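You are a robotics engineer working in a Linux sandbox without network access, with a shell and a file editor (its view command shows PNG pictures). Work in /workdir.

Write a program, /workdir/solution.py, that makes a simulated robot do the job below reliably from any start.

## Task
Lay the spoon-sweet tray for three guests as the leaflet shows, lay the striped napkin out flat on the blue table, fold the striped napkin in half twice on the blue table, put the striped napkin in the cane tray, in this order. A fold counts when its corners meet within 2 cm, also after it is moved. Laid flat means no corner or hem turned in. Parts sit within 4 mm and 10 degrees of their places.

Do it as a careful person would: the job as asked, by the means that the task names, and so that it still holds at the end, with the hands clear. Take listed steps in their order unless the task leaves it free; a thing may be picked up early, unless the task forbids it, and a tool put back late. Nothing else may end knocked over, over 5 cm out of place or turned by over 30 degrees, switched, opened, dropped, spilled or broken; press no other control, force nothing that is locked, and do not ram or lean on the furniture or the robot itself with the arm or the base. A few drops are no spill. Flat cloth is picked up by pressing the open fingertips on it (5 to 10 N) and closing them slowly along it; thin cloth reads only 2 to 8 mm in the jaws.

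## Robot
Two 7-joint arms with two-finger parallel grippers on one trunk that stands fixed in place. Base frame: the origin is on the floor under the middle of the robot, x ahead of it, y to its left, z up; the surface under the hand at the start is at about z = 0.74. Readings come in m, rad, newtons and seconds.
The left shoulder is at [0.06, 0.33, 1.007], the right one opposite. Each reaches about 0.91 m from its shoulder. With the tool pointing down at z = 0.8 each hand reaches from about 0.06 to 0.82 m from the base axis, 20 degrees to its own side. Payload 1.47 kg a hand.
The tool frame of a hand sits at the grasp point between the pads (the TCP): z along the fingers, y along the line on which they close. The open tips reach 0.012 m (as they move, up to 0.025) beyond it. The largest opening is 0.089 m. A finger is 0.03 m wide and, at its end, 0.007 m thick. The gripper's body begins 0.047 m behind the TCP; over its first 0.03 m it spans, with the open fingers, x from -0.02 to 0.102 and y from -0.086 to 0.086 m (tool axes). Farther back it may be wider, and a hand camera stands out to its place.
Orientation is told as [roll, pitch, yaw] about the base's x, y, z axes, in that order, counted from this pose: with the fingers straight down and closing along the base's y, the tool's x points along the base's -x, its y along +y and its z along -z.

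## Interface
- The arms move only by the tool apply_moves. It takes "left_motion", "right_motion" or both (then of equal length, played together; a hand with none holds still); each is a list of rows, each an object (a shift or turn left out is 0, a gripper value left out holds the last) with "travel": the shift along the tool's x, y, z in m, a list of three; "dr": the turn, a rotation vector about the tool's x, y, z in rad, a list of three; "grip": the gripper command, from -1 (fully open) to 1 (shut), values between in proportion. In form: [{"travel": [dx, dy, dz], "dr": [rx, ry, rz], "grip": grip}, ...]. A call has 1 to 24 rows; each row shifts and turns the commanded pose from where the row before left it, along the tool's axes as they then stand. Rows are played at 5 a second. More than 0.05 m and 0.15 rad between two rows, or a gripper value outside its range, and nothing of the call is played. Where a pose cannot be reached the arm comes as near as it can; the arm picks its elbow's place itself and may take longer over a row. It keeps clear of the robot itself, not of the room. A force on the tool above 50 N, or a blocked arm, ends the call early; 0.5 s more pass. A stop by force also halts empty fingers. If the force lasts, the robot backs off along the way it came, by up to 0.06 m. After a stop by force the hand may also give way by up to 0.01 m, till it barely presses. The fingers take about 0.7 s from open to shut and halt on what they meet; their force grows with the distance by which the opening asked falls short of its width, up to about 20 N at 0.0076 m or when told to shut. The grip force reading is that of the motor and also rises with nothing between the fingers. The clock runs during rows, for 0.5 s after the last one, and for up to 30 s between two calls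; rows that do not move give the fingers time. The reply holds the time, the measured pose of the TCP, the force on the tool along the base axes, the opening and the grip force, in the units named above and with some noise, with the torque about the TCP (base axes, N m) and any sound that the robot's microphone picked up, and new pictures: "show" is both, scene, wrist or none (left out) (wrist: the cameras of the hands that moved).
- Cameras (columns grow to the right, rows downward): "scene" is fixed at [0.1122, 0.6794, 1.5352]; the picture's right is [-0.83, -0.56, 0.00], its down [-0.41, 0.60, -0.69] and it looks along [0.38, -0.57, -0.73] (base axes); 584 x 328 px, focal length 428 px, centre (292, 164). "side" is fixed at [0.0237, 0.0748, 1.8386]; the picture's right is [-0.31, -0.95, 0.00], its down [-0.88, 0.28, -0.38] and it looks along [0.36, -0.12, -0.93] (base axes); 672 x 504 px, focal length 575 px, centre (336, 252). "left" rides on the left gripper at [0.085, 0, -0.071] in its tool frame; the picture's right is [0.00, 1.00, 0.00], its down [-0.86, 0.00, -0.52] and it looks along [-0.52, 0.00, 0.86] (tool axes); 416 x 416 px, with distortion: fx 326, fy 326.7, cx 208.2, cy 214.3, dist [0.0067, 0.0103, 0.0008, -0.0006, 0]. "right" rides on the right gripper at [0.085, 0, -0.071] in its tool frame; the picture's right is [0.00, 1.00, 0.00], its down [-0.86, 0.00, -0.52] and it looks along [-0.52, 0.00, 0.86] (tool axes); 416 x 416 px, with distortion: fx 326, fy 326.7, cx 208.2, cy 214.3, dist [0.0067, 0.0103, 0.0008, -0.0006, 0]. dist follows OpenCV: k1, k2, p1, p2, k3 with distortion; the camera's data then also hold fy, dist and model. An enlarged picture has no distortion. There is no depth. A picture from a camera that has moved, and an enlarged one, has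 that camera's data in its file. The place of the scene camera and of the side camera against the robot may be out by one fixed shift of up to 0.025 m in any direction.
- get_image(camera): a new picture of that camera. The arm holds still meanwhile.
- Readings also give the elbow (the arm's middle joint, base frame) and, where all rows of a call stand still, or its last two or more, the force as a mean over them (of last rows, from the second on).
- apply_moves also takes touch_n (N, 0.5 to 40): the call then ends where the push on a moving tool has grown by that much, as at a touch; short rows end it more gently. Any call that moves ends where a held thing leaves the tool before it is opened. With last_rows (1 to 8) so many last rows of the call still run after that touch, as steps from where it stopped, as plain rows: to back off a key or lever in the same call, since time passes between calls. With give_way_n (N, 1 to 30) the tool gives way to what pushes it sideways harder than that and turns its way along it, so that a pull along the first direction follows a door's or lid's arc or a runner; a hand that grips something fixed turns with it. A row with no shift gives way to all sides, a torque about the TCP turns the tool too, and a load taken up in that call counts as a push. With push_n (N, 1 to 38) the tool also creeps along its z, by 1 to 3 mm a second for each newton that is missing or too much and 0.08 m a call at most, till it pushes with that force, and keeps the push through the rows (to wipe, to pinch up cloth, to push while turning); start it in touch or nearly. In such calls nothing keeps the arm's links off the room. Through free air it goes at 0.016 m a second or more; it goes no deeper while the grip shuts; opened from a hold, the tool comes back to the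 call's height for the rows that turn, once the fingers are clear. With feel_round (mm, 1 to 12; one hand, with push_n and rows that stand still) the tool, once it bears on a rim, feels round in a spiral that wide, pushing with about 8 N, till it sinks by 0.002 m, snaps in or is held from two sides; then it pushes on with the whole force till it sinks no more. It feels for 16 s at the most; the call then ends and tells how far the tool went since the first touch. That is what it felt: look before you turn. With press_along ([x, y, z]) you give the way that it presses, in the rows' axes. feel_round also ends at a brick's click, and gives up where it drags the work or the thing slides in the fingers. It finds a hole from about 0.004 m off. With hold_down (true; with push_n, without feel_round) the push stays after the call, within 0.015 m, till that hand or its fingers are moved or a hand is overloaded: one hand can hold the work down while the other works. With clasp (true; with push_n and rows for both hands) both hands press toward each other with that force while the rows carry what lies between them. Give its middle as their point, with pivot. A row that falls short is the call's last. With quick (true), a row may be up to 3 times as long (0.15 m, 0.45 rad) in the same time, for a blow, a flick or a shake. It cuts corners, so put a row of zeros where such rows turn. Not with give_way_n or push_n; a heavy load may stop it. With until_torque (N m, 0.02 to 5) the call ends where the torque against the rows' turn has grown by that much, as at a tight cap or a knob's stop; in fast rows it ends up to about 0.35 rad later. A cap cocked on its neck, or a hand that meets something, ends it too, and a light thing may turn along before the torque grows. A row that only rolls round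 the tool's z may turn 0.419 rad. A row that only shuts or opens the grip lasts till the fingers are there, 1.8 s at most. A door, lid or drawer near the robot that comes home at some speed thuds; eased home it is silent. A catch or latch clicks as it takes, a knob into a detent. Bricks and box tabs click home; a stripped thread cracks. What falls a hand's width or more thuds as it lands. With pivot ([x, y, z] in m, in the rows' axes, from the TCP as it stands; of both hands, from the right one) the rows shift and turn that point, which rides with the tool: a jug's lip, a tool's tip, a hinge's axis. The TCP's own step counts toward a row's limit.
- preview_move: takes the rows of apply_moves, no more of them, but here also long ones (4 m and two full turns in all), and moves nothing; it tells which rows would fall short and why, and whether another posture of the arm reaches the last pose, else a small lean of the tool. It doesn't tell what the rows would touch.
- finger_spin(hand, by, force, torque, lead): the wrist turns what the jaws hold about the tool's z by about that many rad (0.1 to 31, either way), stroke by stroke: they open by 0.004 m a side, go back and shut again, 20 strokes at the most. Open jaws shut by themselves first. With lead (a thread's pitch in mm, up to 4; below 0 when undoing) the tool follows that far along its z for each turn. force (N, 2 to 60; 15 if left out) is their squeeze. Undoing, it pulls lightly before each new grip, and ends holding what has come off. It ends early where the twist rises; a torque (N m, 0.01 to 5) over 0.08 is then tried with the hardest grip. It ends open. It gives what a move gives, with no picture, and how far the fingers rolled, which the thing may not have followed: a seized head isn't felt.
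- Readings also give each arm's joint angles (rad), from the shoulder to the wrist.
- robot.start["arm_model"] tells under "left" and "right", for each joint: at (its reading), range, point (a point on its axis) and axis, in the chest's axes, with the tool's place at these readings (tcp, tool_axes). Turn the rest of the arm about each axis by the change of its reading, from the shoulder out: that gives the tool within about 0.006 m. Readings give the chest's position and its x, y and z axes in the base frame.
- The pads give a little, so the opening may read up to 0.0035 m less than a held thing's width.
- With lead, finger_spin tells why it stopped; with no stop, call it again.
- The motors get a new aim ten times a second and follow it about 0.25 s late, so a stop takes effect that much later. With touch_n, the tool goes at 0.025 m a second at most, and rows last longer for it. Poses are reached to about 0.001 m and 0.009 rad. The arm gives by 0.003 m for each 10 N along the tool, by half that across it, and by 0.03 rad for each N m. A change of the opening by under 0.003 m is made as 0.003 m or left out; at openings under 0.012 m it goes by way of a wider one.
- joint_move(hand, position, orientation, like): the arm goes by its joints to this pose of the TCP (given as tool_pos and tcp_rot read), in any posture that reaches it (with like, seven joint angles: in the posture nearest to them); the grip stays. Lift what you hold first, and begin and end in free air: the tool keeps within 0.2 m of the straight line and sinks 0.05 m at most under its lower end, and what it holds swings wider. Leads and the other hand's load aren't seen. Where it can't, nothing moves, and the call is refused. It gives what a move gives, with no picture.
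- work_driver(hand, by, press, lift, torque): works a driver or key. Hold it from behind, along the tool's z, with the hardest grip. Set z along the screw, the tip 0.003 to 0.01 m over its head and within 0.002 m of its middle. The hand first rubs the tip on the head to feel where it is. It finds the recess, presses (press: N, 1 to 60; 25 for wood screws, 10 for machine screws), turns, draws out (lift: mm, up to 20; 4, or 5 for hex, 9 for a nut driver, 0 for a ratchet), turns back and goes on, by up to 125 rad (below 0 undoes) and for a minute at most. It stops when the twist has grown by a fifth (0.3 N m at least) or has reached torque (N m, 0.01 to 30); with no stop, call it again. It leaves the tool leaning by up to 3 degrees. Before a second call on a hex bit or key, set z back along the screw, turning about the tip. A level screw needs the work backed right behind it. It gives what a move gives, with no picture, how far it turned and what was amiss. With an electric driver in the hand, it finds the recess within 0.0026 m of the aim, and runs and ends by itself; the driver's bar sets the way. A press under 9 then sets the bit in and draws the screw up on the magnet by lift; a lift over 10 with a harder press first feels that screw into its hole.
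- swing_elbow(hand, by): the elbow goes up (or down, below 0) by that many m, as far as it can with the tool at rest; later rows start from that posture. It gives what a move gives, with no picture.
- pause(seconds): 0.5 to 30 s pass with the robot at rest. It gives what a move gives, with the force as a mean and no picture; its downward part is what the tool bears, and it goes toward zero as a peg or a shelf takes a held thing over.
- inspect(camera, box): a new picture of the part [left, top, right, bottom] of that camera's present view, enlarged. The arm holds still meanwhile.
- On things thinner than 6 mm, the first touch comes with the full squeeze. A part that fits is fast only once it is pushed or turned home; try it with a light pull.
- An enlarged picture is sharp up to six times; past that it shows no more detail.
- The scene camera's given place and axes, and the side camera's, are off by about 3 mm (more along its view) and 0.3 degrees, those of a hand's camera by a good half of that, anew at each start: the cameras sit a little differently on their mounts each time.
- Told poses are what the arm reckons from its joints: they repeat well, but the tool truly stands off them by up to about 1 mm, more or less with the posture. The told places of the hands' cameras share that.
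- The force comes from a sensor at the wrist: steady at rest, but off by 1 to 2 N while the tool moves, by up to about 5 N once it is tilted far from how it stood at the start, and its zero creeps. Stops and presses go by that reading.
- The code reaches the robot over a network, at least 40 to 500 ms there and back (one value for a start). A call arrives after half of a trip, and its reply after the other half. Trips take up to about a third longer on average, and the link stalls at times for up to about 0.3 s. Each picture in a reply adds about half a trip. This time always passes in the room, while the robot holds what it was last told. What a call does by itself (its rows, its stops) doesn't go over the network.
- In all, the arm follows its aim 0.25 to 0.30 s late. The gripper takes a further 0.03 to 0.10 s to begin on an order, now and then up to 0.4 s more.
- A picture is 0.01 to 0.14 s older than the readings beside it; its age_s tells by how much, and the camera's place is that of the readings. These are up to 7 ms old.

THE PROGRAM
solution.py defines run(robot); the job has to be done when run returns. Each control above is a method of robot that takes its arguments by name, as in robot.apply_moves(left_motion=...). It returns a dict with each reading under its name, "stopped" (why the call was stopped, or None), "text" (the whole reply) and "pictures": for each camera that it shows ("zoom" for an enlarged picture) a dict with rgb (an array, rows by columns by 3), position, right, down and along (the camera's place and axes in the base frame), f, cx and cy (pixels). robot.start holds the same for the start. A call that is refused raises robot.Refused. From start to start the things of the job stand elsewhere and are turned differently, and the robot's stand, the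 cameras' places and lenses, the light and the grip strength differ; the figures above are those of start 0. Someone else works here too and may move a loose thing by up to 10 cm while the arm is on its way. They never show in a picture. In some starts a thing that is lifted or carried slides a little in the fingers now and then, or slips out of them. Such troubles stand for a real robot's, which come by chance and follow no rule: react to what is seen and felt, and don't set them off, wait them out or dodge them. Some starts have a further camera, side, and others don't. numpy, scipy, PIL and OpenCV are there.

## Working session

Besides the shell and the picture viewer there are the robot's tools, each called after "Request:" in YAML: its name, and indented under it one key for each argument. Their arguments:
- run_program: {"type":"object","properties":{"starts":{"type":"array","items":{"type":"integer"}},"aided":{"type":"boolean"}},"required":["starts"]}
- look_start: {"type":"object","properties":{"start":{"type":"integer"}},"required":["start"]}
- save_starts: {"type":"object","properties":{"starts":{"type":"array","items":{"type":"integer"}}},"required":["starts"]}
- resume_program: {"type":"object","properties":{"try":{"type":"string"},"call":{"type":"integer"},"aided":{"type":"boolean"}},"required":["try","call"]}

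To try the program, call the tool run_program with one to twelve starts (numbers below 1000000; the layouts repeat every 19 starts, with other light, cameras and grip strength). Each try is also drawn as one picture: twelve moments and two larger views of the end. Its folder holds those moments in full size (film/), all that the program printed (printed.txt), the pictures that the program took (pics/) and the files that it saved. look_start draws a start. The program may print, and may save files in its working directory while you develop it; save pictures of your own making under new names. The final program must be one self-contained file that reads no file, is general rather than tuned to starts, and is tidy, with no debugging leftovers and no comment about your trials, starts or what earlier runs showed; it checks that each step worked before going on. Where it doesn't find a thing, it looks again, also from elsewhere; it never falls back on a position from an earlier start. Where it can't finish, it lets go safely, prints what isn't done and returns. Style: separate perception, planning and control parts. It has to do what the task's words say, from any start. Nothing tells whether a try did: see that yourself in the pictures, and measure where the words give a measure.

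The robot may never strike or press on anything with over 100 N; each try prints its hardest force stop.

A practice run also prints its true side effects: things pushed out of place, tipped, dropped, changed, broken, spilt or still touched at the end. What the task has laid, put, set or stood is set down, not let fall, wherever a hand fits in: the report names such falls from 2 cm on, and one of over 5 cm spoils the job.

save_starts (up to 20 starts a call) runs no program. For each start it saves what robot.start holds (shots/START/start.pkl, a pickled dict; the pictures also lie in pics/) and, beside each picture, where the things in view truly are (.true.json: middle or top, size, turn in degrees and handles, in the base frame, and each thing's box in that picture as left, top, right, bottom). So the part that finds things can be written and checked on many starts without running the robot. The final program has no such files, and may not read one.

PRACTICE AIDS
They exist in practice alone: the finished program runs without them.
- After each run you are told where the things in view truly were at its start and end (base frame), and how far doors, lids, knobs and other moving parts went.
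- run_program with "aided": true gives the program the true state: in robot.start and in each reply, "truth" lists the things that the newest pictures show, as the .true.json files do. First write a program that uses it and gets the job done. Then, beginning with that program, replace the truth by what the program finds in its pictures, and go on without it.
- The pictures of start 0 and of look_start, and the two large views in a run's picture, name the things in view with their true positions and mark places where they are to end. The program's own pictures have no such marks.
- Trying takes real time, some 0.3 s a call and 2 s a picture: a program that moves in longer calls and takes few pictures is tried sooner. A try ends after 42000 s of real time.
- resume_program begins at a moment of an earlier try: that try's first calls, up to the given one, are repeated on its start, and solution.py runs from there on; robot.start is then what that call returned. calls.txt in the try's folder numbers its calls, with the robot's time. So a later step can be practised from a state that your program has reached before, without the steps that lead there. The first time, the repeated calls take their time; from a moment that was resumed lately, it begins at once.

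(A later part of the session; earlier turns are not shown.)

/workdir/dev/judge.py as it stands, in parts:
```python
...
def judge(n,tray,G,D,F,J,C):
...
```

Request:
run_program:
  starts: [374,375,376,377,378,379,380,381,382,383,384,385]

```text
start 374: the program ran to its end; ended at 1787 s after 749 calls; force stops 0; side effects: none; picture: runs/080_start374/film.png
truly, at the start (base frame, m): serving tray middle [0.46, 0.054, 0.761], turned -85.0 degrees; guest glass middle [0.29, 0.212, 0.778], turned -11.0 degrees; sweet dish middle [0.356, 0.381, 0.756], turned 0.0 degrees; sweet fork middle [0.235, -0.066, 0.8], turned -67.0 degrees; guest glass middle [0.612, 0.421, 0.778], turned -18.0 degrees; sweet dish middle [0.515, 0.477, 0.756], turned 86.0 degrees; sweet fork middle [0.244, -0.088, 0.8], turned -67.0 degrees; guest glass middle [0.473, 0.35, 0.778], turned 53.0 degrees; sweet dish middle [0.299, 0.076, 0.756], turned 1.0 degrees; sweet fork middle [0.258, -0.109, 0.8], turned -67.0 degrees; fig sweet jar middle [0.387, 0.279, 0.774], turned -122.0 degrees; striped napkin middle [0.386, -0.23, 0.754], its own corners [[0.285, -0.172, 0.742], [0.305, -0.214, 0.741], [0.479, -0.256, 0.741], [0.47, -0.152, 0.741]], 31% lying open; blue table top [0.555, -0.05, 0.74], turned 90.0 degrees; cane tray top [0.404, -0.491, 0.745], turned 56.0 degrees; fork block middle [0.246, -0.087, 0.757], turned -67.0 degrees; leaflet middle [0.751, 0.151, 0.873], turned -88.0 degrees
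truly, at the end (base frame, m): serving tray middle [0.459, 0.054, 0.761], turned -85.0 degrees; guest glass middle [0.497, 0.033, 0.786], turned -25.0 degrees; sweet dish middle [0.423, 0.093, 0.764], turned -56.0 degrees; sweet fork middle [0.428, -0.024, 0.808], turned -85.0 degrees; guest glass middle [0.486, 0.162, 0.786], turned -82.0 degrees; sweet dish middle [0.416, 0.157, 0.764], turned 22.0 degrees; sweet fork middle [0.437, -0.071, 0.808], turned -85.0 degrees; guest glass middle [0.491, 0.098, 0.786], turned -19.0 degrees; sweet dish middle [0.43, 0.027, 0.764], turned 0.0 degrees; sweet fork middle [0.435, -0.047, 0.808], turned -85.0 degrees; fig sweet jar middle [0.505, -0.04, 0.782], turned -152.0 degrees; striped napkin middle [0.397, -0.493, 0.748], its own corners [[0.306, -0.51, 0.746], [0.309, -0.511, 0.751], [0.304, -0.511, 0.752], [0.314, -0.518, 0.754]], 27% lying open; blue table top [0.555, -0.05, 0.74], turned 90.0 degrees; cane tray top [0.404, -0.491, 0.745], turned 56.0 degrees; cane tray middle [0.404, -0.491, 0.751], turned -124.0 degrees

start 375: the program ran to its end; ended at 1861 s after 794 calls; force stops 0; side effects: none; picture: runs/080_start375/film.png
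truly, at the start (base frame, m): serving tray middle [0.49, 0.22, 0.761], turned -82.0 degrees; guest glass middle [0.334, 0.264, 0.778], turned 159.0 degrees; sweet dish middle [0.371, 0.656, 0.756], turned -76.0 degrees; sweet fork middle [0.226, 0.169, 0.8], turned -67.0 degrees; guest glass middle [0.384, 0.421, 0.778], turned -19.0 degrees; sweet dish middle [0.293, 0.362, 0.756], turned 50.0 degrees; sweet fork middle [0.236, 0.147, 0.8], turned -67.0 degrees; guest glass middle [0.479, 0.512, 0.778], turned -142.0 degrees; sweet dish middle [0.255, 0.276, 0.756], turned -90.0 degrees; sweet fork middle [0.25, 0.127, 0.8], turned -67.0 degrees; fig sweet jar middle [0.352, 0.046, 0.774], turned 79.0 degrees; striped napkin middle [0.408, -0.04, 0.755], its own corners [[0.292, -0.006, 0.747], [0.336, -0.038, 0.741], [0.518, -0.048, 0.741], [0.461, 0.059, 0.741]], 33% lying open; blue table top [0.555, 0.1, 0.74], turned 90.0 degrees; cane tray top [0.317, -0.27, 0.745], turned 84.0 degrees; leaflet middle [0.757, 0.227, 0.873], turned -100.0 degrees; fork block middle [0.238, 0.148, 0.757], turned -67.0 degrees
truly, at the end (base frame, m): serving tray middle [0.49, 0.22, 0.761], turned -82.0 degrees; guest glass middle [0.529, 0.201, 0.786], turned 138.0 degrees; sweet dish middle [0.442, 0.321, 0.764], turned -167.0 degrees; sweet fork middle [0.467, 0.142, 0.808], turned 98.0 degrees; guest glass middle [0.521, 0.264, 0.786], turned -68.0 degrees; sweet dish middle [0.452, 0.256, 0.764], turned -82.0 degrees; sweet fork middle [0.473, 0.094, 0.808], turned -82.0 degrees; guest glass middle [0.511, 0.328, 0.786], turned 140.0 degrees; sweet dish middle [0.459, 0.191, 0.764], turned 158.0 degrees; sweet fork middle [0.47, 0.118, 0.808], turned -82.0 degrees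; fig sweet jar middle [0.541, 0.126, 0.782], turned 103.0 degrees; striped napkin middle [0.315, -0.277, 0.748], its own corners [[0.244, -0.334, 0.746], [0.242, -0.332, 0.747], [0.244, -0.334, 0.752], [0.244, -0.336, 0.746]], 26% lying open; blue table top [0.555, 0.1, 0.74], turned 90.0 degrees; cane tray top [0.318, -0.269, 0.745], turned 83.0 degrees

start 376: the program ran to its end; ended at 917 s after 455 calls; force stops 0; side effects: none; picture: runs/080_start376/film.png
truly, at the start (base frame, m): serving tray middle [0.658, 0.056, 0.761], turned -92.0 degrees; guest glass middle [0.807, 0.348, 0.778], turned -80.0 degrees; sweet dish middle [0.54, 0.336, 0.756], turned 100.0 degrees; sweet fork middle [0.41, 0.04, 0.8], turned -93.0 degrees; guest glass middle [0.536, 0.435, 0.778], turned 32.0 degrees; sweet dish middle [0.484, 0.044, 0.756], turned 100.0 degrees; sweet fork middle [0.408, 0.016, 0.8], turned -93.0 degrees; guest glass middle [0.484, 0.209, 0.778], turned -150.0 degrees; sweet dish middle [0.387, 0.223, 0.756], turned 50.0 degrees; sweet fork middle [0.413, -0.008, 0.8], turned -93.0 degrees; fig sweet jar middle [0.619, 0.304, 0.774], turned 93.0 degrees; striped napkin middle [0.548, -0.224, 0.755], its own corners [[0.434, -0.187, 0.741], [0.478, -0.226, 0.741], [0.643, -0.229, 0.741], [0.606, -0.13, 0.741]], 31% lying open; blue table top [0.705, -0.05, 0.74], turned 90.0 degrees; cane tray top [0.56, -0.462, 0.745], turned 94.0 degrees; fork block middle [0.411, 0.016, 0.757], turned -93.0 degrees; cane tray middle [0.56, -0.462, 0.751], turned -86.0 degrees
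truly, at the end (base frame, m): serving tray middle [0.659, 0.056, 0.761], turned -92.0 degrees; guest glass middle [0.695, 0.095, 0.786], turned -148.0 degrees; sweet dish middle [0.627, 0.098, 0.764], turned 49.0 degrees; sweet fork middle [0.616, -0.042, 0.808], turned -92.0 degrees; guest glass middle [0.698, 0.16, 0.786], turned -40.0 degrees; sweet dish middle [0.623, 0.033, 0.764], turned 52.0 degrees; sweet fork middle [0.617, -0.017, 0.808], turned -92.0 degrees; guest glass middle [0.693, 0.031, 0.786], turned 118.0 degrees; sweet dish middle [0.629, 0.163, 0.764], turned 18.0 degrees; sweet fork middle [0.615, -0.066, 0.808], turned 88.0 degrees; fig sweet jar middle [0.69, -0.044, 0.782], turned 31.0 degrees; striped napkin middle [0.557, -0.47, 0.748], its own corners [[0.499, -0.538, 0.748], [0.49, -0.536, 0.748], [0.493, -0.533, 0.757], [0.499, -0.539, 0.747]], 27% lying open; blue table top [0.705, -0.05, 0.74], turned 90.0 degrees; cane tray top [0.558, -0.462, 0.745], turned 94.0 degrees

start 377: the program ran to its end; ended at 1949 s after 830 calls; force stops 0; side effects: none; picture: runs/080_start377/film.png
truly, at the start (base frame, m): serving tray middle [0.589, 0.185, 0.761], turned -93.0 degrees; guest glass middle [0.452, 0.304, 0.778], turned 138.0 degrees; sweet dish middle [0.39, 0.423, 0.756], turned 8.0 degrees; sweet fork middle [0.329, 0.05, 0.8], turned -51.0 degrees; guest glass middle [0.692, 0.42, 0.778], turned 90.0 degrees; sweet dish middle [0.332, 0.333, 0.756], turned -60.0 degrees; sweet fork middle [0.344, 0.031, 0.8], turned -51.0 degrees; guest glass middle [0.484, 0.423, 0.778], turned -129.0 degrees; sweet dish middle [0.371, 0.182, 0.756], turned -125.0 degrees; sweet fork middle [0.364, 0.016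, 0.8], turned -51.0 degrees; fig sweet jar middle [0.46, 0.071, 0.774], turned 23.0 degrees; striped napkin middle [0.529, -0.149, 0.756], its own corners [[0.44, -0.086, 0.741], [0.468, -0.131, 0.741], [0.629, -0.192, 0.741], [0.577, -0.061, 0.741]], 31% lying open; blue table top [0.655, 0.05, 0.74], turned 90.0 degrees; cane tray top [0.508, -0.385, 0.745], turned 120.0 degrees; fork block middle [0.346, 0.033, 0.757], turned -51.0 degrees; cane tray middle [0.508, -0.385, 0.751], turned -60.0 degrees
truly, at the end (base frame, m): serving tray middle [0.589, 0.185, 0.761], turned -93.0 degrees; guest glass middle [0.625, 0.158, 0.786], turned 95.0 degrees; sweet dish middle [0.561, 0.292, 0.764], turned -60.0 degrees; sweet fork middle [0.548, 0.111, 0.808], turned -93.0 degrees; guest glass middle [0.628, 0.224, 0.786], turned 16.0 degrees; sweet dish middle [0.559, 0.227, 0.764], turned -113.0 degrees; sweet fork middle [0.55, 0.065, 0.808], turned -93.0 degrees; guest glass middle [0.631, 0.288, 0.786], turned 152.0 degrees; sweet dish middle [0.555, 0.162, 0.764], turned -152.0 degrees; sweet fork middle [0.551, 0.088, 0.808], turned -93.0 degrees; fig sweet jar middle [0.62, 0.084, 0.782], turned 35.0 degrees; striped napkin middle [0.507, -0.396, 0.749], its own corners [[0.482, -0.484, 0.751], [0.492, -0.468, 0.751], [0.485, -0.481, 0.756], [0.479, -0.482, 0.755]], 27% lying open; blue table top [0.655, 0.05, 0.74], turned 90.0 degrees; cane tray top [0.51, -0.39, 0.745], turned 121.0 degrees

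start 378: the program ran to its end; ended at 1301 s after 609 calls; force stops 0; side effects: none; picture: runs/080_start378/film.png
truly, at the start (base frame, m): serving tray middle [0.507, 0.156, 0.761], turned -95.0 degrees; guest glass middle [0.638, 0.519, 0.778], turned -131.0 degrees; sweet dish middle [0.284, 0.322, 0.756], turned -142.0 degrees; sweet fork middle [0.256, 0.06, 0.8], turned -107.0 degrees; guest glass middle [0.552, 0.442, 0.778], turned 3.0 degrees; sweet dish middle [0.427, 0.437, 0.756], turned -121.0 degrees; sweet fork middle [0.249, 0.037, 0.8], turned -107.0 degrees; guest glass middle [0.383, 0.543, 0.778], turned 5.0 degrees; sweet dish middle [0.269, 0.227, 0.756], turned 175.0 degrees; sweet fork middle [0.247, 0.013, 0.8], turned -107.0 degrees; fig sweet jar middle [0.368, 0.13, 0.774], turned 1.0 degrees; striped napkin middle [0.403, -0.171, 0.755], its own corners [[0.322, -0.084, 0.741], [0.347, -0.137, 0.741], [0.49, -0.233, 0.741], [0.5, -0.122, 0.741]], 31% lying open; blue table top [0.555, 0.0, 0.74], turned 90.0 degrees; cane tray top [0.397, -0.445, 0.745], turned 77.0 degrees; cane tray middle [0.397, -0.445, 0.751], turned -103.0 degrees; leaflet middle [0.745, 0.095, 0.873], turned -90.0 degrees
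truly, at the end (base frame, m): serving tray middle [0.507, 0.156, 0.761], turned -95.0 degrees; guest glass middle [0.545, 0.193, 0.786], turned 145.0 degrees; sweet dish middle [0.477, 0.199, 0.764], turned -168.0 degrees; sweet fork middle [0.465, 0.061, 0.808], turned 85.0 degrees; guest glass middle [0.539, 0.128, 0.786], turned -62.0 degrees; sweet dish middle [0.481, 0.264, 0.764], turned 169.0 degrees; sweet fork middle [0.462, 0.037, 0.808], turned -95.0 degrees; guest glass middle [0.552, 0.258, 0.786], turned -96.0 degrees; sweet dish middle [0.472, 0.134, 0.764], turned 150.0 degrees; sweet fork middle [0.467, 0.085, 0.808], turned -95.0 degrees; fig sweet jar middle [0.534, 0.054, 0.782], turned 6.0 degrees; striped napkin middle [0.391, -0.448, 0.749], its own corners [[0.318, -0.494, 0.751], [0.311, -0.497, 0.746], [0.307, -0.493, 0.749], [0.316, -0.493, 0.75]], 27% lying open; blue table top [0.555, 0.0, 0.74], turned 90.0 degrees; cane tray top [0.395, -0.443, 0.745], turned 76.0 degrees; cane tray middle [0.395, -0.443, 0.751], turned -104.0 degrees

start 379: the program ran to its end; ended at 2124 s after 863 calls; force stops 0; side effects: none; picture: runs/080_start379/film.png
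truly, at the start (base frame, m): serving tray middle [0.61, 0.044, 0.761], turned -83.0 degrees; guest glass middle [0.68, 0.445, 0.778], turned -64.0 degrees; sweet dish middle [0.379, 0.39, 0.756], turned -71.0 degrees; sweet fork middle [0.32, 0.073, 0.8], turned -84.0 degrees; guest glass middle [0.56, 0.486, 0.778], turned 107.0 degrees; sweet dish middle [0.408, 0.141, 0.756], turned -152.0 degrees; sweet fork middle [0.323, 0.049, 0.8], turned -84.0 degrees; guest glass middle [0.659, 0.363, 0.778], turned 64.0 degrees; sweet dish middle [0.45, 0.236, 0.756], turned -89.0 degrees; sweet fork middle [0.33, 0.026, 0.8], turned -84.0 degrees; fig sweet jar middle [0.553, 0.373, 0.774], turned 169.0 degrees; striped napkin middle [0.572, -0.213, 0.755], its own corners [[0.482, -0.139, 0.743], [0.51, -0.182, 0.741], [0.656, -0.252, 0.741], [0.622, -0.133, 0.741]], 30% lying open; blue table top [0.655, -0.05, 0.74], turned 90.0 degrees; cane tray top [0.582, -0.518, 0.745], turned 118.0 degrees; fork block middle [0.325, 0.049, 0.757], turned -84.0 degrees
truly, at the end (base frame, m): serving tray middle [0.61, 0.044, 0.761], turned -83.0 degrees; guest glass middle [0.64, 0.088, 0.786], turned -126.0 degrees; sweet dish middle [0.563, 0.145, 0.764], turned -123.0 degrees; sweet fork middle [0.585, -0.034, 0.808], turned 97.0 degrees; guest glass middle [0.632, 0.152, 0.786], turned 39.0 degrees; sweet dish middle [0.579, 0.014, 0.764], turned -165.0 degrees; sweet fork middle [0.59, -0.082, 0.808], turned 97.0 degrees; guest glass middle [0.649, 0.023, 0.786], turned 0.0 degrees; sweet dish middle [0.571, 0.079, 0.764], turned -117.0 degrees; sweet fork middle [0.587, -0.058, 0.808], turned -83.0 degrees; fig sweet jar middle [0.657, -0.051, 0.782], turned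 -174.0 degrees; striped napkin middle [0.586, -0.519, 0.749], its own corners [[0.562, -0.611, 0.75], [0.555, -0.6, 0.748], [0.557, -0.604, 0.752], [0.57, -0.608, 0.752]], 27% lying open; blue table top [0.655, -0.05, 0.74], turned 90.0 degrees; cane tray top [0.583, -0.517, 0.745], turned 119.0 degrees

start 380: the program ran to its end; ended at 1528 s after 672 calls; force stops 0; side effects: none; picture: runs/080_start380/film.png
truly, at the start (base frame, m): serving tray middle [0.536, 0.117, 0.761], turned -98.0 degrees; guest glass middle [0.41, 0.405, 0.778], turned 129.0 degrees; sweet dish middle [0.271, 0.227, 0.756], turned 111.0 degrees; sweet fork middle [0.344, 0.09, 0.8], turned -78.0 degrees; guest glass middle [0.54, 0.428, 0.778], turned 31.0 degrees; sweet dish middle [0.361, 0.3, 0.756], turned -75.0 degrees; sweet fork middle [0.349, 0.066, 0.8], turned -78.0 degrees; guest glass middle [0.496, 0.326, 0.778], turned 56.0 degrees; sweet dish middle [0.449, -0.097, 0.756], turned -111.0 degrees; sweet fork middle [0.359, 0.044, 0.8], turned -78.0 degrees; fig sweet jar middle [0.374, 0.199, 0.774], turned 131.0 degrees; striped napkin middle [0.468, -0.205, 0.755], its own corners [[0.357, -0.154, 0.741], [0.399, -0.19, 0.741], [0.548, -0.212, 0.741], [0.526, -0.111, 0.742]], 32% lying open; blue table top [0.605, -0.05, 0.74], turned 90.0 degrees; cane tray top [0.466, -0.45, 0.745], turned 128.0 degrees; fork block middle [0.352, 0.067, 0.757], turned -78.0 degrees; cane tray middle [0.466, -0.45, 0.751], turned -52.0 degrees
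truly, at the end (base frame, m): serving tray middle [0.605, 0.072, 0.761], turned -98.0 degrees; guest glass middle [0.655, 0.17, 0.786], turned 49.0 degrees; sweet dish middle [0.586, 0.179, 0.764], turned -3.0 degrees; sweet fork middle [0.561, 0.001, 0.808], turned 82.0 degrees; guest glass middle [0.647, 0.105, 0.786], turned -42.0 degrees; sweet dish middle [0.577, 0.114, 0.764], turned -129.0 degrees; sweet fork middle [0.555, -0.046, 0.808], turned -98.0 degrees; guest glass middle [0.638, 0.041, 0.786], turned 4.0 degrees; sweet dish middle [0.568, 0.051, 0.764], turned -119.0 degrees; sweet fork middle [0.558, -0.022, 0.808], turned -98.0 degrees; fig sweet jar middle [0.627, -0.031, 0.782], turned 98.0 degrees; striped napkin middle [0.463, -0.453, 0.748], its own corners [[0.455, -0.541, 0.748], [0.452, -0.546, 0.746], [0.452, -0.543, 0.75], [0.456, -0.544, 0.746]], 27% lying open; blue table top [0.605, -0.05, 0.74], turned 90.0 degrees; cane tray top [0.465, -0.449, 0.745], turned 128.0 degrees; cane tray middle [0.465, -0.449, 0.751], turned -52.0 degrees

start 381: the program ran to its end; ended at 1075 s after 594 calls; force stops 0; side effects: none; picture: runs/080_start381/film.png
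truly, at the start (base frame, m): serving tray middle [0.639, 0.168, 0.761], turned -98.0 degrees; guest glass middle [0.553, 0.379, 0.778], turned 1.0 degrees; sweet dish middle [0.465, 0.143, 0.756], turned -66.0 degrees; sweet fork middle [0.371, 0.148, 0.8], turned -94.0 degrees; guest glass middle [0.655, 0.409, 0.778], turned 173.0 degrees; sweet dish middle [0.732, 0.514, 0.756], turned -83.0 degrees; sweet fork middle [0.369, 0.124, 0.8], turned -94.0 degrees; guest glass middle [0.408, 0.442, 0.778], turned 123.0 degrees; sweet dish middle [0.44, 0.342, 0.756], turned 71.0 degrees; sweet fork middle [0.373, 0.099, 0.8], turned -94.0 degrees; fig sweet jar middle [0.42, -0.049, 0.774], turned -66.0 degrees; striped napkin middle [0.553, -0.135, 0.755], its own corners [[0.462, -0.07, 0.741], [0.481, -0.1, 0.741], [0.651, -0.175, 0.741], [0.624, -0.059, 0.741]], 31% lying open; blue table top [0.705, 0.05, 0.74], turned 90.0 degrees; cane tray top [0.606, -0.383, 0.745], turned 85.0 degrees; fork block middle [0.372, 0.123, 0.757], turned -94.0 degrees; cane tray middle [0.606, -0.383, 0.751], turned -95.0 degrees
truly, at the end (base frame, m): serving tray middle [0.639, 0.168, 0.761], turned -98.0 degrees; guest glass middle [0.672, 0.138, 0.786], turned -56.0 degrees; sweet dish middle [0.603, 0.148, 0.764], turned -100.0 degrees; sweet fork middle [0.59, 0.074, 0.808], turned 82.0 degrees; guest glass middle [0.682, 0.201, 0.786], turned 94.0 degrees; sweet dish middle [0.621, 0.276, 0.764], turned -56.0 degrees; sweet fork middle [0.588, 0.051, 0.808], turned -98.0 degrees; guest glass middle [0.691, 0.265, 0.786], turned 155.0 degrees; sweet dish middle [0.612, 0.212, 0.764], turned 14.0 degrees; sweet fork middle [0.595, 0.099, 0.808], turned -98.0 degrees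; fig sweet jar middle [0.661, 0.063, 0.782], turned -44.0 degrees; striped napkin middle [0.6, -0.388, 0.749], its own corners [[0.526, -0.446, 0.746], [0.53, -0.448, 0.748], [0.531, -0.448, 0.752], [0.532, -0.447, 0.746]], 26% lying open; blue table top [0.705, 0.05, 0.74], turned 90.0 degrees; cane tray top [0.606, -0.383, 0.745], turned 85.0 degrees

start 382: the program ran to its end; ended at 1031 s after 445 calls; force stops 0; side effects: none; picture: runs/080_start382/film.png
truly, at the start (base frame, m): serving tray middle [0.552, 0.145, 0.761], turned -79.0 degrees; guest glass middle [0.343, 0.307, 0.778], turned -174.0 degrees; sweet dish middle [0.424, 0.538, 0.756], turned 131.0 degrees; sweet fork middle [0.377, 0.152, 0.8], turned -87.0 degrees; guest glass middle [0.507, 0.425, 0.778], turned -89.0 degrees; sweet dish middle [0.394, -0.043, 0.756], turned 73.0 degrees; sweet fork middle [0.378, 0.128, 0.8], turned -87.0 degrees; guest glass middle [0.56, 0.351, 0.778], turned -61.0 degrees; sweet dish middle [0.36, 0.407, 0.756], turned 65.0 degrees; sweet fork middle [0.385, 0.105, 0.8], turned -87.0 degrees; fig sweet jar middle [0.669, 0.389, 0.774], turned -111.0 degrees; striped napkin middle [0.59, -0.135, 0.754], its own corners [[0.525, -0.038, 0.741], [0.532, -0.092, 0.741], [0.675, -0.209, 0.741], [0.687, -0.086, 0.742]], 31% lying open; blue table top [0.655, 0.05, 0.74], turned 90.0 degrees; cane tray top [0.504, -0.424, 0.745], turned 107.0 degrees; fork block middle [0.381, 0.129, 0.757], turned -87.0 degrees; cane tray middle [0.504, -0.424, 0.751], turned -73.0 degrees
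truly, at the end (base frame, m): serving tray middle [0.552, 0.145, 0.761], turned -79.0 degrees; guest glass middle [0.581, 0.19, 0.786], turned 142.0 degrees; sweet dish middle [0.501, 0.241, 0.764], turned 62.0 degrees; sweet fork middle [0.533, 0.065, 0.808], turned 101.0 degrees; guest glass middle [0.569, 0.254, 0.786], turned -147.0 degrees; sweet dish middle [0.523, 0.113, 0.764], turned 84.0 degrees; sweet fork middle [0.541, 0.018, 0.808], turned -79.0 degrees; guest glass middle [0.591, 0.126, 0.786], turned -96.0 degrees; sweet dish middle [0.511, 0.176, 0.764], turned 9.0 degrees; sweet fork middle [0.537, 0.042, 0.808], turned -79.0 degrees; fig sweet jar middle [0.605, 0.052, 0.782], turned -145.0 degrees; striped napkin middle [0.505, -0.428, 0.749], its own corners [[0.459, -0.512, 0.751], [0.469, -0.507, 0.755], [0.466, -0.509, 0.746], [0.471, -0.506, 0.747]], 26% lying open; blue table top [0.655, 0.05, 0.74], turned 90.0 degrees; cane tray top [0.506, -0.423, 0.745], turned 107.0 degrees

start 383: the program ran to its end; ended at 2724 s after 1099 calls; force stops 0; side effects: none; picture: runs/080_start383/film.png
truly, at the start (base frame, m): serving tray middle [0.547, 0.307, 0.761], turned 179.0 degrees; guest glass middle [0.61, 0.615, 0.778], turned 96.0 degrees; sweet dish middle [0.35, 0.436, 0.756], turned -75.0 degrees; sweet fork middle [0.354, 0.165, 0.8], turned -87.0 degrees; guest glass middle [0.472, 0.483, 0.778], turned -132.0 degrees; sweet dish middle [0.442, 0.066, 0.756], turned 164.0 degrees; sweet fork middle [0.355, 0.141, 0.8], turned -87.0 degrees; guest glass middle [0.466, 0.592, 0.778], turned 16.0 degrees; sweet dish middle [0.344, 0.267, 0.756], turned 86.0 degrees; sweet fork middle [0.362, 0.117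, 0.8], turned -87.0 degrees; fig sweet jar middle [0.541, 0.13, 0.774], turned 20.0 degrees; striped napkin middle [0.555, -0.143, 0.757], its own corners [[0.453, -0.093, 0.741], [0.492, -0.126, 0.74], [0.652, -0.169, 0.741], [0.611, -0.056, 0.744]], 31% lying open; blue table top [0.655, 0.05, 0.74], turned 90.0 degrees; cane tray top [0.518, -0.403, 0.745], turned 58.0 degrees; fork block middle [0.358, 0.141, 0.757], turned -87.0 degrees
truly, at the end (base frame, m): serving tray middle [0.547, 0.307, 0.761], turned 179.0 degrees; guest glass middle [0.652, 0.27, 0.786], turned 66.0 degrees; sweet dish middle [0.588, 0.339, 0.764], turned -57.0 degrees; sweet fork middle [0.425, 0.347, 0.808], turned 179.0 degrees; guest glass middle [0.522, 0.271, 0.786], turned -157.0 degrees; sweet dish middle [0.652, 0.338, 0.764], turned -123.0 degrees; sweet fork middle [0.472, 0.346, 0.808], turned -1.0 degrees; guest glass middle [0.587, 0.27, 0.786], turned -25.0 degrees; sweet dish middle [0.523, 0.341, 0.764], turned 141.0 degrees; sweet fork middle [0.448, 0.347, 0.808], turned -1.0 degrees; fig sweet jar middle [0.447, 0.272, 0.782], turned 39.0 degrees; striped napkin middle [0.519, -0.408, 0.748], its own corners [[0.539, -0.499, 0.748], [0.539, -0.483, 0.755], [0.545, -0.494, 0.759], [0.538, -0.495, 0.747]], 26% lying open; blue table top [0.655, 0.05, 0.74], turned 90.0 degrees; cane tray top [0.517, -0.403, 0.745], turned 58.0 degrees

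start 384: the program ran to its end; ended at 1015 s after 561 calls; force stops 0; side effects: none; picture: runs/080_start384/film.png
truly, at the start (base frame, m): serving tray middle [0.659, 0.162, 0.761], turned -85.0 degrees; guest glass middle [0.589, 0.51, 0.778], turned -46.0 degrees; sweet dish middle [0.456, 0.215, 0.756], turned 45.0 degrees; sweet fork middle [0.368, 0.094, 0.8], turned -90.0 degrees; guest glass middle [0.738, 0.478, 0.778], turned 169.0 degrees; sweet dish middle [0.434, -0.114, 0.756], turned -166.0 degrees; sweet fork middle [0.368, 0.07, 0.8], turned -90.0 degrees; guest glass middle [0.579, 0.387, 0.778], turned 10.0 degrees; sweet dish middle [0.524, 0.105, 0.756], turned -177.0 degrees; sweet fork middle [0.374, 0.046, 0.8], turned -90.0 degrees; fig sweet jar middle [0.443, 0.466, 0.774], turned 85.0 degrees; striped napkin middle [0.571, -0.184, 0.756], its own corners [[0.468, -0.134, 0.742], [0.498, -0.181, 0.741], [0.658, -0.187, 0.741], [0.639, -0.099, 0.741]], 30% lying open; blue table top [0.705, 0.0, 0.74], turned 90.0 degrees; cane tray top [0.579, -0.453, 0.745], turned 126.0 degrees; fork block middle [0.371, 0.07, 0.757], turned -90.0 degrees
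truly, at the end (base frame, m): serving tray middle [0.659, 0.162, 0.761], turned -85.0 degrees; guest glass middle [0.684, 0.271, 0.786], turned -122.0 degrees; sweet dish middle [0.622, 0.2, 0.764], turned 15.0 degrees; sweet fork middle [0.634, 0.06, 0.808], turned 95.0 degrees; guest glass middle [0.69, 0.205, 0.786], turned 99.0 degrees; sweet dish middle [0.616, 0.263, 0.764], turned -161.0 degrees; sweet fork middle [0.636, 0.036, 0.808], turned -85.0 degrees; guest glass middle [0.696, 0.141, 0.786], turned -35.0 degrees; sweet dish middle [0.629, 0.135, 0.764], turned 164.0 degrees; sweet fork middle [0.632, 0.084, 0.808], turned -85.0 degrees; fig sweet jar middle [0.705, 0.066, 0.782], turned 110.0 degrees; striped napkin middle [0.578, -0.462, 0.748], its own corners [[0.564, -0.55, 0.755], [0.566, -0.536, 0.746], [0.563, -0.553, 0.747], [0.562, -0.554, 0.752]], 26% lying open; blue table top [0.705, 0.0, 0.74], turned 90.0 degrees; cane tray top [0.579, -0.454, 0.745], turned 127.0 degrees

start 385: the program ran to its end; ended at 1026 s after 475 calls; force stops 0; side effects: none; picture: runs/080_start385/film.png
truly, at the start (base frame, m): serving tray middle [0.5, 0.162, 0.761], turned -88.0 degrees; guest glass middle [0.548, 0.363, 0.778], turned 13.0 degrees; sweet dish middle [0.247, 0.571, 0.756], turned -149.0 degrees; sweet fork middle [0.229, 0.097, 0.8], turned -84.0 degrees; guest glass middle [0.446, 0.391, 0.778], turned -71.0 degrees; sweet dish middle [0.266, 0.238, 0.756], turned 27.0 degrees; sweet fork middle [0.232, 0.073, 0.8], turned -84.0 degrees; guest glass middle [0.665, 0.523, 0.778], turned -148.0 degrees; sweet dish middle [0.356, 0.393, 0.756], turned -42.0 degrees; sweet fork middle [0.239, 0.05, 0.8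], turned -84.0 degrees; fig sweet jar middle [0.368, 0.093, 0.774], turned 10.0 degrees; striped napkin middle [0.443, -0.072, 0.755], its own corners [[0.349, -0.006, 0.741], [0.369, -0.031, 0.741], [0.537, -0.113, 0.741], [0.535, -0.006, 0.741]], 31% lying open; blue table top [0.555, 0.05, 0.74], turned 90.0 degrees; cane tray top [0.367, -0.377, 0.745], turned 111.0 degrees; cane tray middle [0.367, -0.377, 0.751], turned -69.0 degrees; fork block middle [0.234, 0.074, 0.757], turned -84.0 degrees
truly, at the end (base frame, m): serving tray middle [0.5, 0.162, 0.761], turned -88.0 degrees; guest glass middle [0.538, 0.139, 0.786], turned -35.0 degrees; sweet dish middle [0.462, 0.267, 0.764], turned 115.0 degrees; sweet fork middle [0.465, 0.085, 0.808], turned -88.0 degrees; guest glass middle [0.535, 0.203, 0.786], turned -139.0 degrees; sweet dish middle [0.468, 0.136, 0.764], turned 8.0 degrees; sweet fork middle [0.47, 0.037, 0.808], turned -88.0 degrees; guest glass middle [0.532, 0.269, 0.786], turned 134.0 degrees; sweet dish middle [0.465, 0.202, 0.764], turned -99.0 degrees; sweet fork middle [0.47, 0.061, 0.808], turned -88.0 degrees; fig sweet jar middle [0.54, 0.064, 0.782], turned 21.0 degrees; striped napkin middle [0.365, -0.389, 0.748], its own corners [[0.326, -0.475, 0.75], [0.335, -0.471, 0.752], [0.326, -0.471, 0.746], [0.327, -0.473, 0.749]], 27% lying open; blue table top [0.555, 0.05, 0.74], turned 90.0 degrees; cane tray top [0.369, -0.381, 0.745], turned 111.0 degrees; cane tray middle [0.369, -0.381, 0.751], turned -69.0 degrees
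```

```bash
cd /workdir/dev && cat judge.py && head -4 j078.py && cat > j080.py <<'EOF'
from judge import *
judge(374,(459,54,-85),[(497,33),(486,162),(491,98)],[(423,93),(416,157),(430,27)],[(428,-24,-85),(437,-71,-85),(435,-47,-85)],(505,-40),[(306,-510,746),(309,-511,751),(304,-511,752),(314,-518,754)])
judge(375,(490,220,-82),[(529,201),(521,264),(511,328)],[(442,321),(452,256),(459,191)],[(467,142,98),(473,94,-82),(470,118,-82)],(541,126),[(244,-334,746),(242,-332,747),(244,-334,752),(244,-336,746)])
judge(376,(659,56,-92),[(695,95),(698,160),(693,31)],[(627,98),(623,33),(629,163)],[(616,-42,-92),(617,-17,-92),(615,-66,88)],(690,-44),[(499,-538,748),(490,-536,748),(493,-533,757),(499,-539,747)])
judge(377,(589,185,-93),[(625,158),(628,224),(631,288)],[(561,292),(559,227),(555,162)],[(548,111,-93),(550,65,-93),(551,88,-93)],(620,84),[(482,-484,751),(492,-468,751),(485,-481,756),(479,-482,755)])
judge(378,(507,156,-95),[(545,193),(539,128),(552,258)],[(477,199),(481,264),(472,134)],[(465,61,85),(462,37,-95),(467,85,-95)],(534,54),[(318,-494,751),(311,-497,746),(307,-493,749),(316,-493,750)])
judge(379,(610,44,-83),[(640,88),(632,152),(649,23)],[(563,145),(579,14),(571,79)],[(585,-34,97),(590,-82,97),(587,-58,-83)],(657,-51),[(562,-611,750),(555,-600,748),(557,-604,752),(570,-608,752)])
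judge(380,(605,72,-98),[(655,170),(647,105),(638,41)],[(586,179),(577,114),(568,51)],[(561,1,82),(555,-46,-98),(558,-22,-98)],(627,-31),[(455,-541,748),(452,-546,746),(452,-543,750),(456,-544,746)])
judge(381,(639,168,-98),[(672,138),(682,201),(691,265)],[(603,148),(621,276),(612,212)],[(590,74,82),(588,51,-98),(595,99,-98)],(661,63),[(526,-446,746),(530,-448,748),(531,-448,752),(532,-447,746)])
judge(382,(552,145,-79),[(581,190),(569,254),(591,126)],[(501,241),(523,113),(511,176)],[(533,65,101),(541,18,-79),(537,42,-79)],(605,52),[(459,-512,751),(469,-507,755),(466,-509,746),(471,-506,747)])
judge(383,(547,307,179),[(652,270),(522,271),(587,270)],[(588,339),(652,338),(523,341)],[(425,347,179),(472,346,-1),(448,347,-1)],(447,272),[(539,-499,748),(539,-483,755),(545,-494,759),(538,-495,747)])
judge(384,(659,162,-85),[(684,271),(690,205),(696,141)],[(622,200),(616,263),(629,135)],[(634,60,95),(636,36,-85),(632,84,-85)],(705,66),[(564,-550,755),(566,-536,746),(563,-553,747),(562,-554,752)])
judge(385,(500,162,-88),[(538,139),(535,203),(532,269)],[(462,267),(468,136),(465,202)],[(465,85,-88),(470,37,-88),(470,61,-88)],(540,64),[(326,-475,750),(335,-471,752),(326,-471,746),(327,-473,749)])
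EOF
OMP_NUM_THREADS=1 python j080.py; for d in ../runs/080_*; do echo $d $(wc -c < $d/printed.txt) $(ls $d/pics/*zoom*.png | wc -l); done; ls ../runs/080_start380 ../runs/080_start380/film; cat t107.py t108.py
```

```text
import numpy as np
def judge(n,tray,G,D,F,J,C):
    c,s=np.cos(np.radians(tray[2])),np.sin(np.radians(tray[2])); R=np.array([[c,-s],[s,c]]); loc=lambda P:(np.array(P)[:,:2]-tray[:2])@R
    seats={'g':[(x,35.9) for x in (25,-40,-105)],'d':[(x,-34.1) for x in (25,-40,-105)],'f':[(99.1+x,-35.7) for x in(-24,0,24)],'j':[(100,35.9)]}
    out=[]
    for k,P in zip('gdfj',(G,D,F,[J])):
        o=[min((p-np.array(q) for q in seats[k]),key=np.linalg.norm) for p in loc(P)]
        out.append(k+' '+' '.join('%.1f'%np.linalg.norm(e) if k!='f' else '(%.1f,%.1f)'%tuple(e) for e in o))
    C=np.array(C,float); d=C[:,None]-C
    print(n,'E3 %.1f E2 %.1f'%(np.linalg.norm(d,axis=-1).max(),np.linalg.norm(d[...,:2],axis=-1).max()),'|',' | '.join(out),'| yaw',[int((f[2]-tray[2]+90)%180-90) for f in F])
from judge import *
judge(359,(507,156,-95),[(546,192),(540,127),(551,258)],[(478,199),(482,264),(473,134)],[(464,61,85),(462,36,-95),(467,85,-95)],(535,53),[[308,-500,748],[315,-503,747],[312,-502,746],[316,-506,753]])
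judge(360,(610,44,-83),[(641,87),(635,153),(649,23)],[(564,144),(579,15),(571,80)],[(585,-35,97),(590,-82,96),(588,-59,-83)],(657,-51),[[554,-609,752],[562,-612,746],[558,-613,750],[554,-609,751]])
judge(361,(536,117,-98),[(586,215),(577,152),(569,87)],[(517,227),(509,162),(499,97)],[(493,48,82),(486,0,-98),(489,24,-98)],(559,14),[[452,-550,747],[453,-547,748],[454,-548,753],[454,-552,746]])
374 E3 13.9 E2 12.2 | g 0.8 0.5 1.1 | d 2.6 1.4 2.9 | f (-0.1,-2.0) (-0.5,2.9) (-0.6,3.0) | j 2.9 | yaw [0, 0, 0]
375 E3 6.3 E2 4.5 | g 0.8 1.2 1.0 | d 1.8 1.8 0.9 | f (-1.1,2.1) (-0.7,1.3) (-0.9,1.7) | j 1.5 | yaw [0, 0, 0]
376 E3 13.1 E2 9.5 | g 1.3 0.6 1.6 | d 1.1 1.3 1.0 | f (0.3,-3.9) (-0.7,-3.7) (0.4,-4.0) | j 1.8 | yaw [0, 0, 0]
377 E3 19.5 E2 19.1 | g 1.5 1.4 0.7 | d 0.7 2.0 1.4 | f (0.9,-1.4) (-1.2,3.0) (-0.2,2.8) | j 0.8 | yaw [0, 0, 0]
378 E3 11.2 E2 11.0 | g 1.3 1.6 0.5 | d 0.5 1.3 1.2 | f (-0.8,2.1) (-0.6,1.2) (-0.9,2.0) | j 0.7 | yaw [0, 0, 0]
379 E3 17.5 E2 17.0 | g 0.8 1.0 0.6 | d 1.0 1.1 0.6 | f (-0.7,1.4) (-0.5,0.5) (-0.7,0.4) | j 0.8 | yaw [0, 0, 0]
380 E3 6.2 E2 5.8 | g 1.0 1.8 1.6 | d 1.7 2.4 1.0 | f (1.3,2.0) (0.7,2.6) (0.5,2.2) | j 1.1 | yaw [0, 0, 0]
381 E3 8.1 E2 6.1 | g 1.0 2.5 2.7 | d 1.2 1.4 1.3 | f (0.8,0.3) (-0.1,1.5) (-0.6,1.7) | j 1.0 | yaw [0, 0, 0]
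382 E3 14.0 E2 13.4 | g 1.8 2.0 1.7 | d 2.6 1.0 1.8 | f (-0.2,1.8) (-0.5,0.7) (-0.9,1.3) | j 2.1 | yaw [0, 0, 0]
383 E3 17.5 E2 16.0 | g 1.0 0.8 0.8 | d 1.5 1.4 0.7 | f (-0.4,-2.2) (0.6,-2.0) (0.6,-2.6) | j 1.0 | yaw [0, 0, 0]
384 E3 19.4 E2 18.4 | g 2.1 1.3 1.2 | d 1.2 0.6 2.0 | f (0.3,1.9) (0.4,1.8) (0.2,2.0) | j 1.6 | yaw [0, 0, 0]
385 E3 10.8 E2 9.8 | g 1.4 0.6 0.8 | d 1.3 1.2 1.3 | f (0.6,-2.0) (0.8,1.4) (0.8,2.2) | j 0.9 | yaw [0, 0, 0]
../runs/080_start374 0 4
../runs/080_start375 0 3
../runs/080_start376 0 2
../runs/080_start377 0 2
../runs/080_start378 0 2
../runs/080_start379 0 4
../runs/080_start380 0 6
../runs/080_start381 0 2
../runs/080_start382 0 2
../runs/080_start383 0 4
../runs/080_start384 0 2
../runs/080_start385 0 2
../runs/080_start380:
calls.txt
film
film.png
pics
printed.txt
solution.py

../runs/080_start380/film:
00_0s.png
01_38s.png
02_114s.png
03_163s.png
04_232s.png
05_368s.png
06_511s.png
07_789s.png
08_929s.png
09_1092s.png
10_1347s.png
11_1528s.png
# last stages of final-build runs, rectified: t107.py 'NNN' starts...
import sys,glob,json,cv2,numpy as np
def pic(f):
    p=json.load(open(f[:-3]+'json')); p['rgb']=cv2.imread(f); return p
def proj(p,P):
    L=(P-p['position'])@np.array([p['right'],p['down'],p['along']]).T; x,y=L[...,0]/L[...,2],L[...,1]/L[...,2]
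    k1,k2,p1,p2,_=p.get('dist',[0]*5); r=x*x+y*y; g=1+k1*r+k2*r*r
    return (np.stack([p['cx']+p['f']*(x*g+2*p1*x*y+p2*(r+2*x*x)),p['cy']+p.get('fy',p['f'])*(y*g+p1*(r+2*y*y)+2*p2*x*y)],-1)-.5).astype(np.float32)
if __name__=='__main__':
    rows=[]
    for s in sys.argv[2:]:
        F=sorted(glob.glob(f'/workdir/runs/{sys.argv[1]}_start{s}/pics/*.png'),key=lambda f:int(f.split('/')[-1].split('_')[0])); z=[i for i,f in enumerate(F) if 'zoom' in f][-1]; T=[]
        for f in F[z-3:z+9]:
            im=cv2.resize(cv2.imread(f),(260,260),interpolation=cv2.INTER_AREA); cv2.putText(im,s+' '+f.split('/')[-1][:-4],(4,14),0,.45,(0,255,255),1); T.append(im)
        T+=[T[0]*0]*(12-len(T)); rows+=[np.hstack(T[:6]),np.hstack(T[6:])]
    cv2.imwrite('/workdir/v/a.png',np.vstack(rows))
from t107 import *
import re,judge
ENDS={}
judge.judge=lambda n,*a: ENDS.__setitem__(n,np.array(a[-1])/1000)
exec(open('j%s.py'%sys.argv[1]).read())
T=[]
for s,C in ENDS.items():
    F=sorted(glob.glob(f'/workdir/runs/{sys.argv[1]}_start{s}/pics/*.png'),key=lambda f:int(f.split('/')[-1].split('_')[0])); Z=[i for i,f in enumerate(F) if 'zoom' in f]; z=Z[-1]
    p=pic(F[z]); im=p['rgb']; warm=(im[...,2].astype(int)-im[...,0]>10).astype(np.uint8); n,l=cv2.connectedComponents(warm); m=l==l[im.shape[0]//2,im.shape[1]//2]; ys,xs=np.nonzero(m); k=abs(ys-im.shape[0]/2)<70; y=ys[k][xs[k].argmin()]
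    a=cv2.resize(im[y-50:y+50,:100],(260,260),interpolation=cv2.INTER_CUBIC); cv2.putText(a,'%d x%d'%(s,len(Z)),(4,14),0,.5,(0,255,255),1)
    best=None
    for f in F[z+3:]:
        p=pic(f)
        if 'right' in f and abs(p['position'][2]-1.07)<.02 and p['position'][1]<-.1: best=p
    u=(np.arange(260)-130)*.00025; c=C.mean(0); P=np.stack([c[0]-u[:,None]+0*u,c[1]-u[None]+0*u[:,None],np.full((260,260),.75)],-1)
    uv=proj(best,P); b=cv2.remap(best['rgb'],uv,None,cv2.INTER_CUBIC)
    for k in np.argsort(C[:,2]):
        q=proj(best,C[k]); i,j=np.unravel_index(np.linalg.norm(uv-q,axis=-1).argmin(),(260,260)); cv2.circle(b,(int(j),int(i)),2,(0,200,0),-1); cv2.putText(b,'%.0f'%(1000*C[k,2]-745),(int(j)+3,int(i)),0,.35,(120,0,0),1)
    cv2.putText(b,'E%.0f'%(1000*np.linalg.norm(C[:,None]-C,axis=-1).max()),(4,14),0,.5,(0,0,0),1); T+=[a,b]
cv2.imwrite('/workdir/v/a.png',np.vstack([np.hstack(T[i:i+6]) for i in range(0,len(T),6)]))
```

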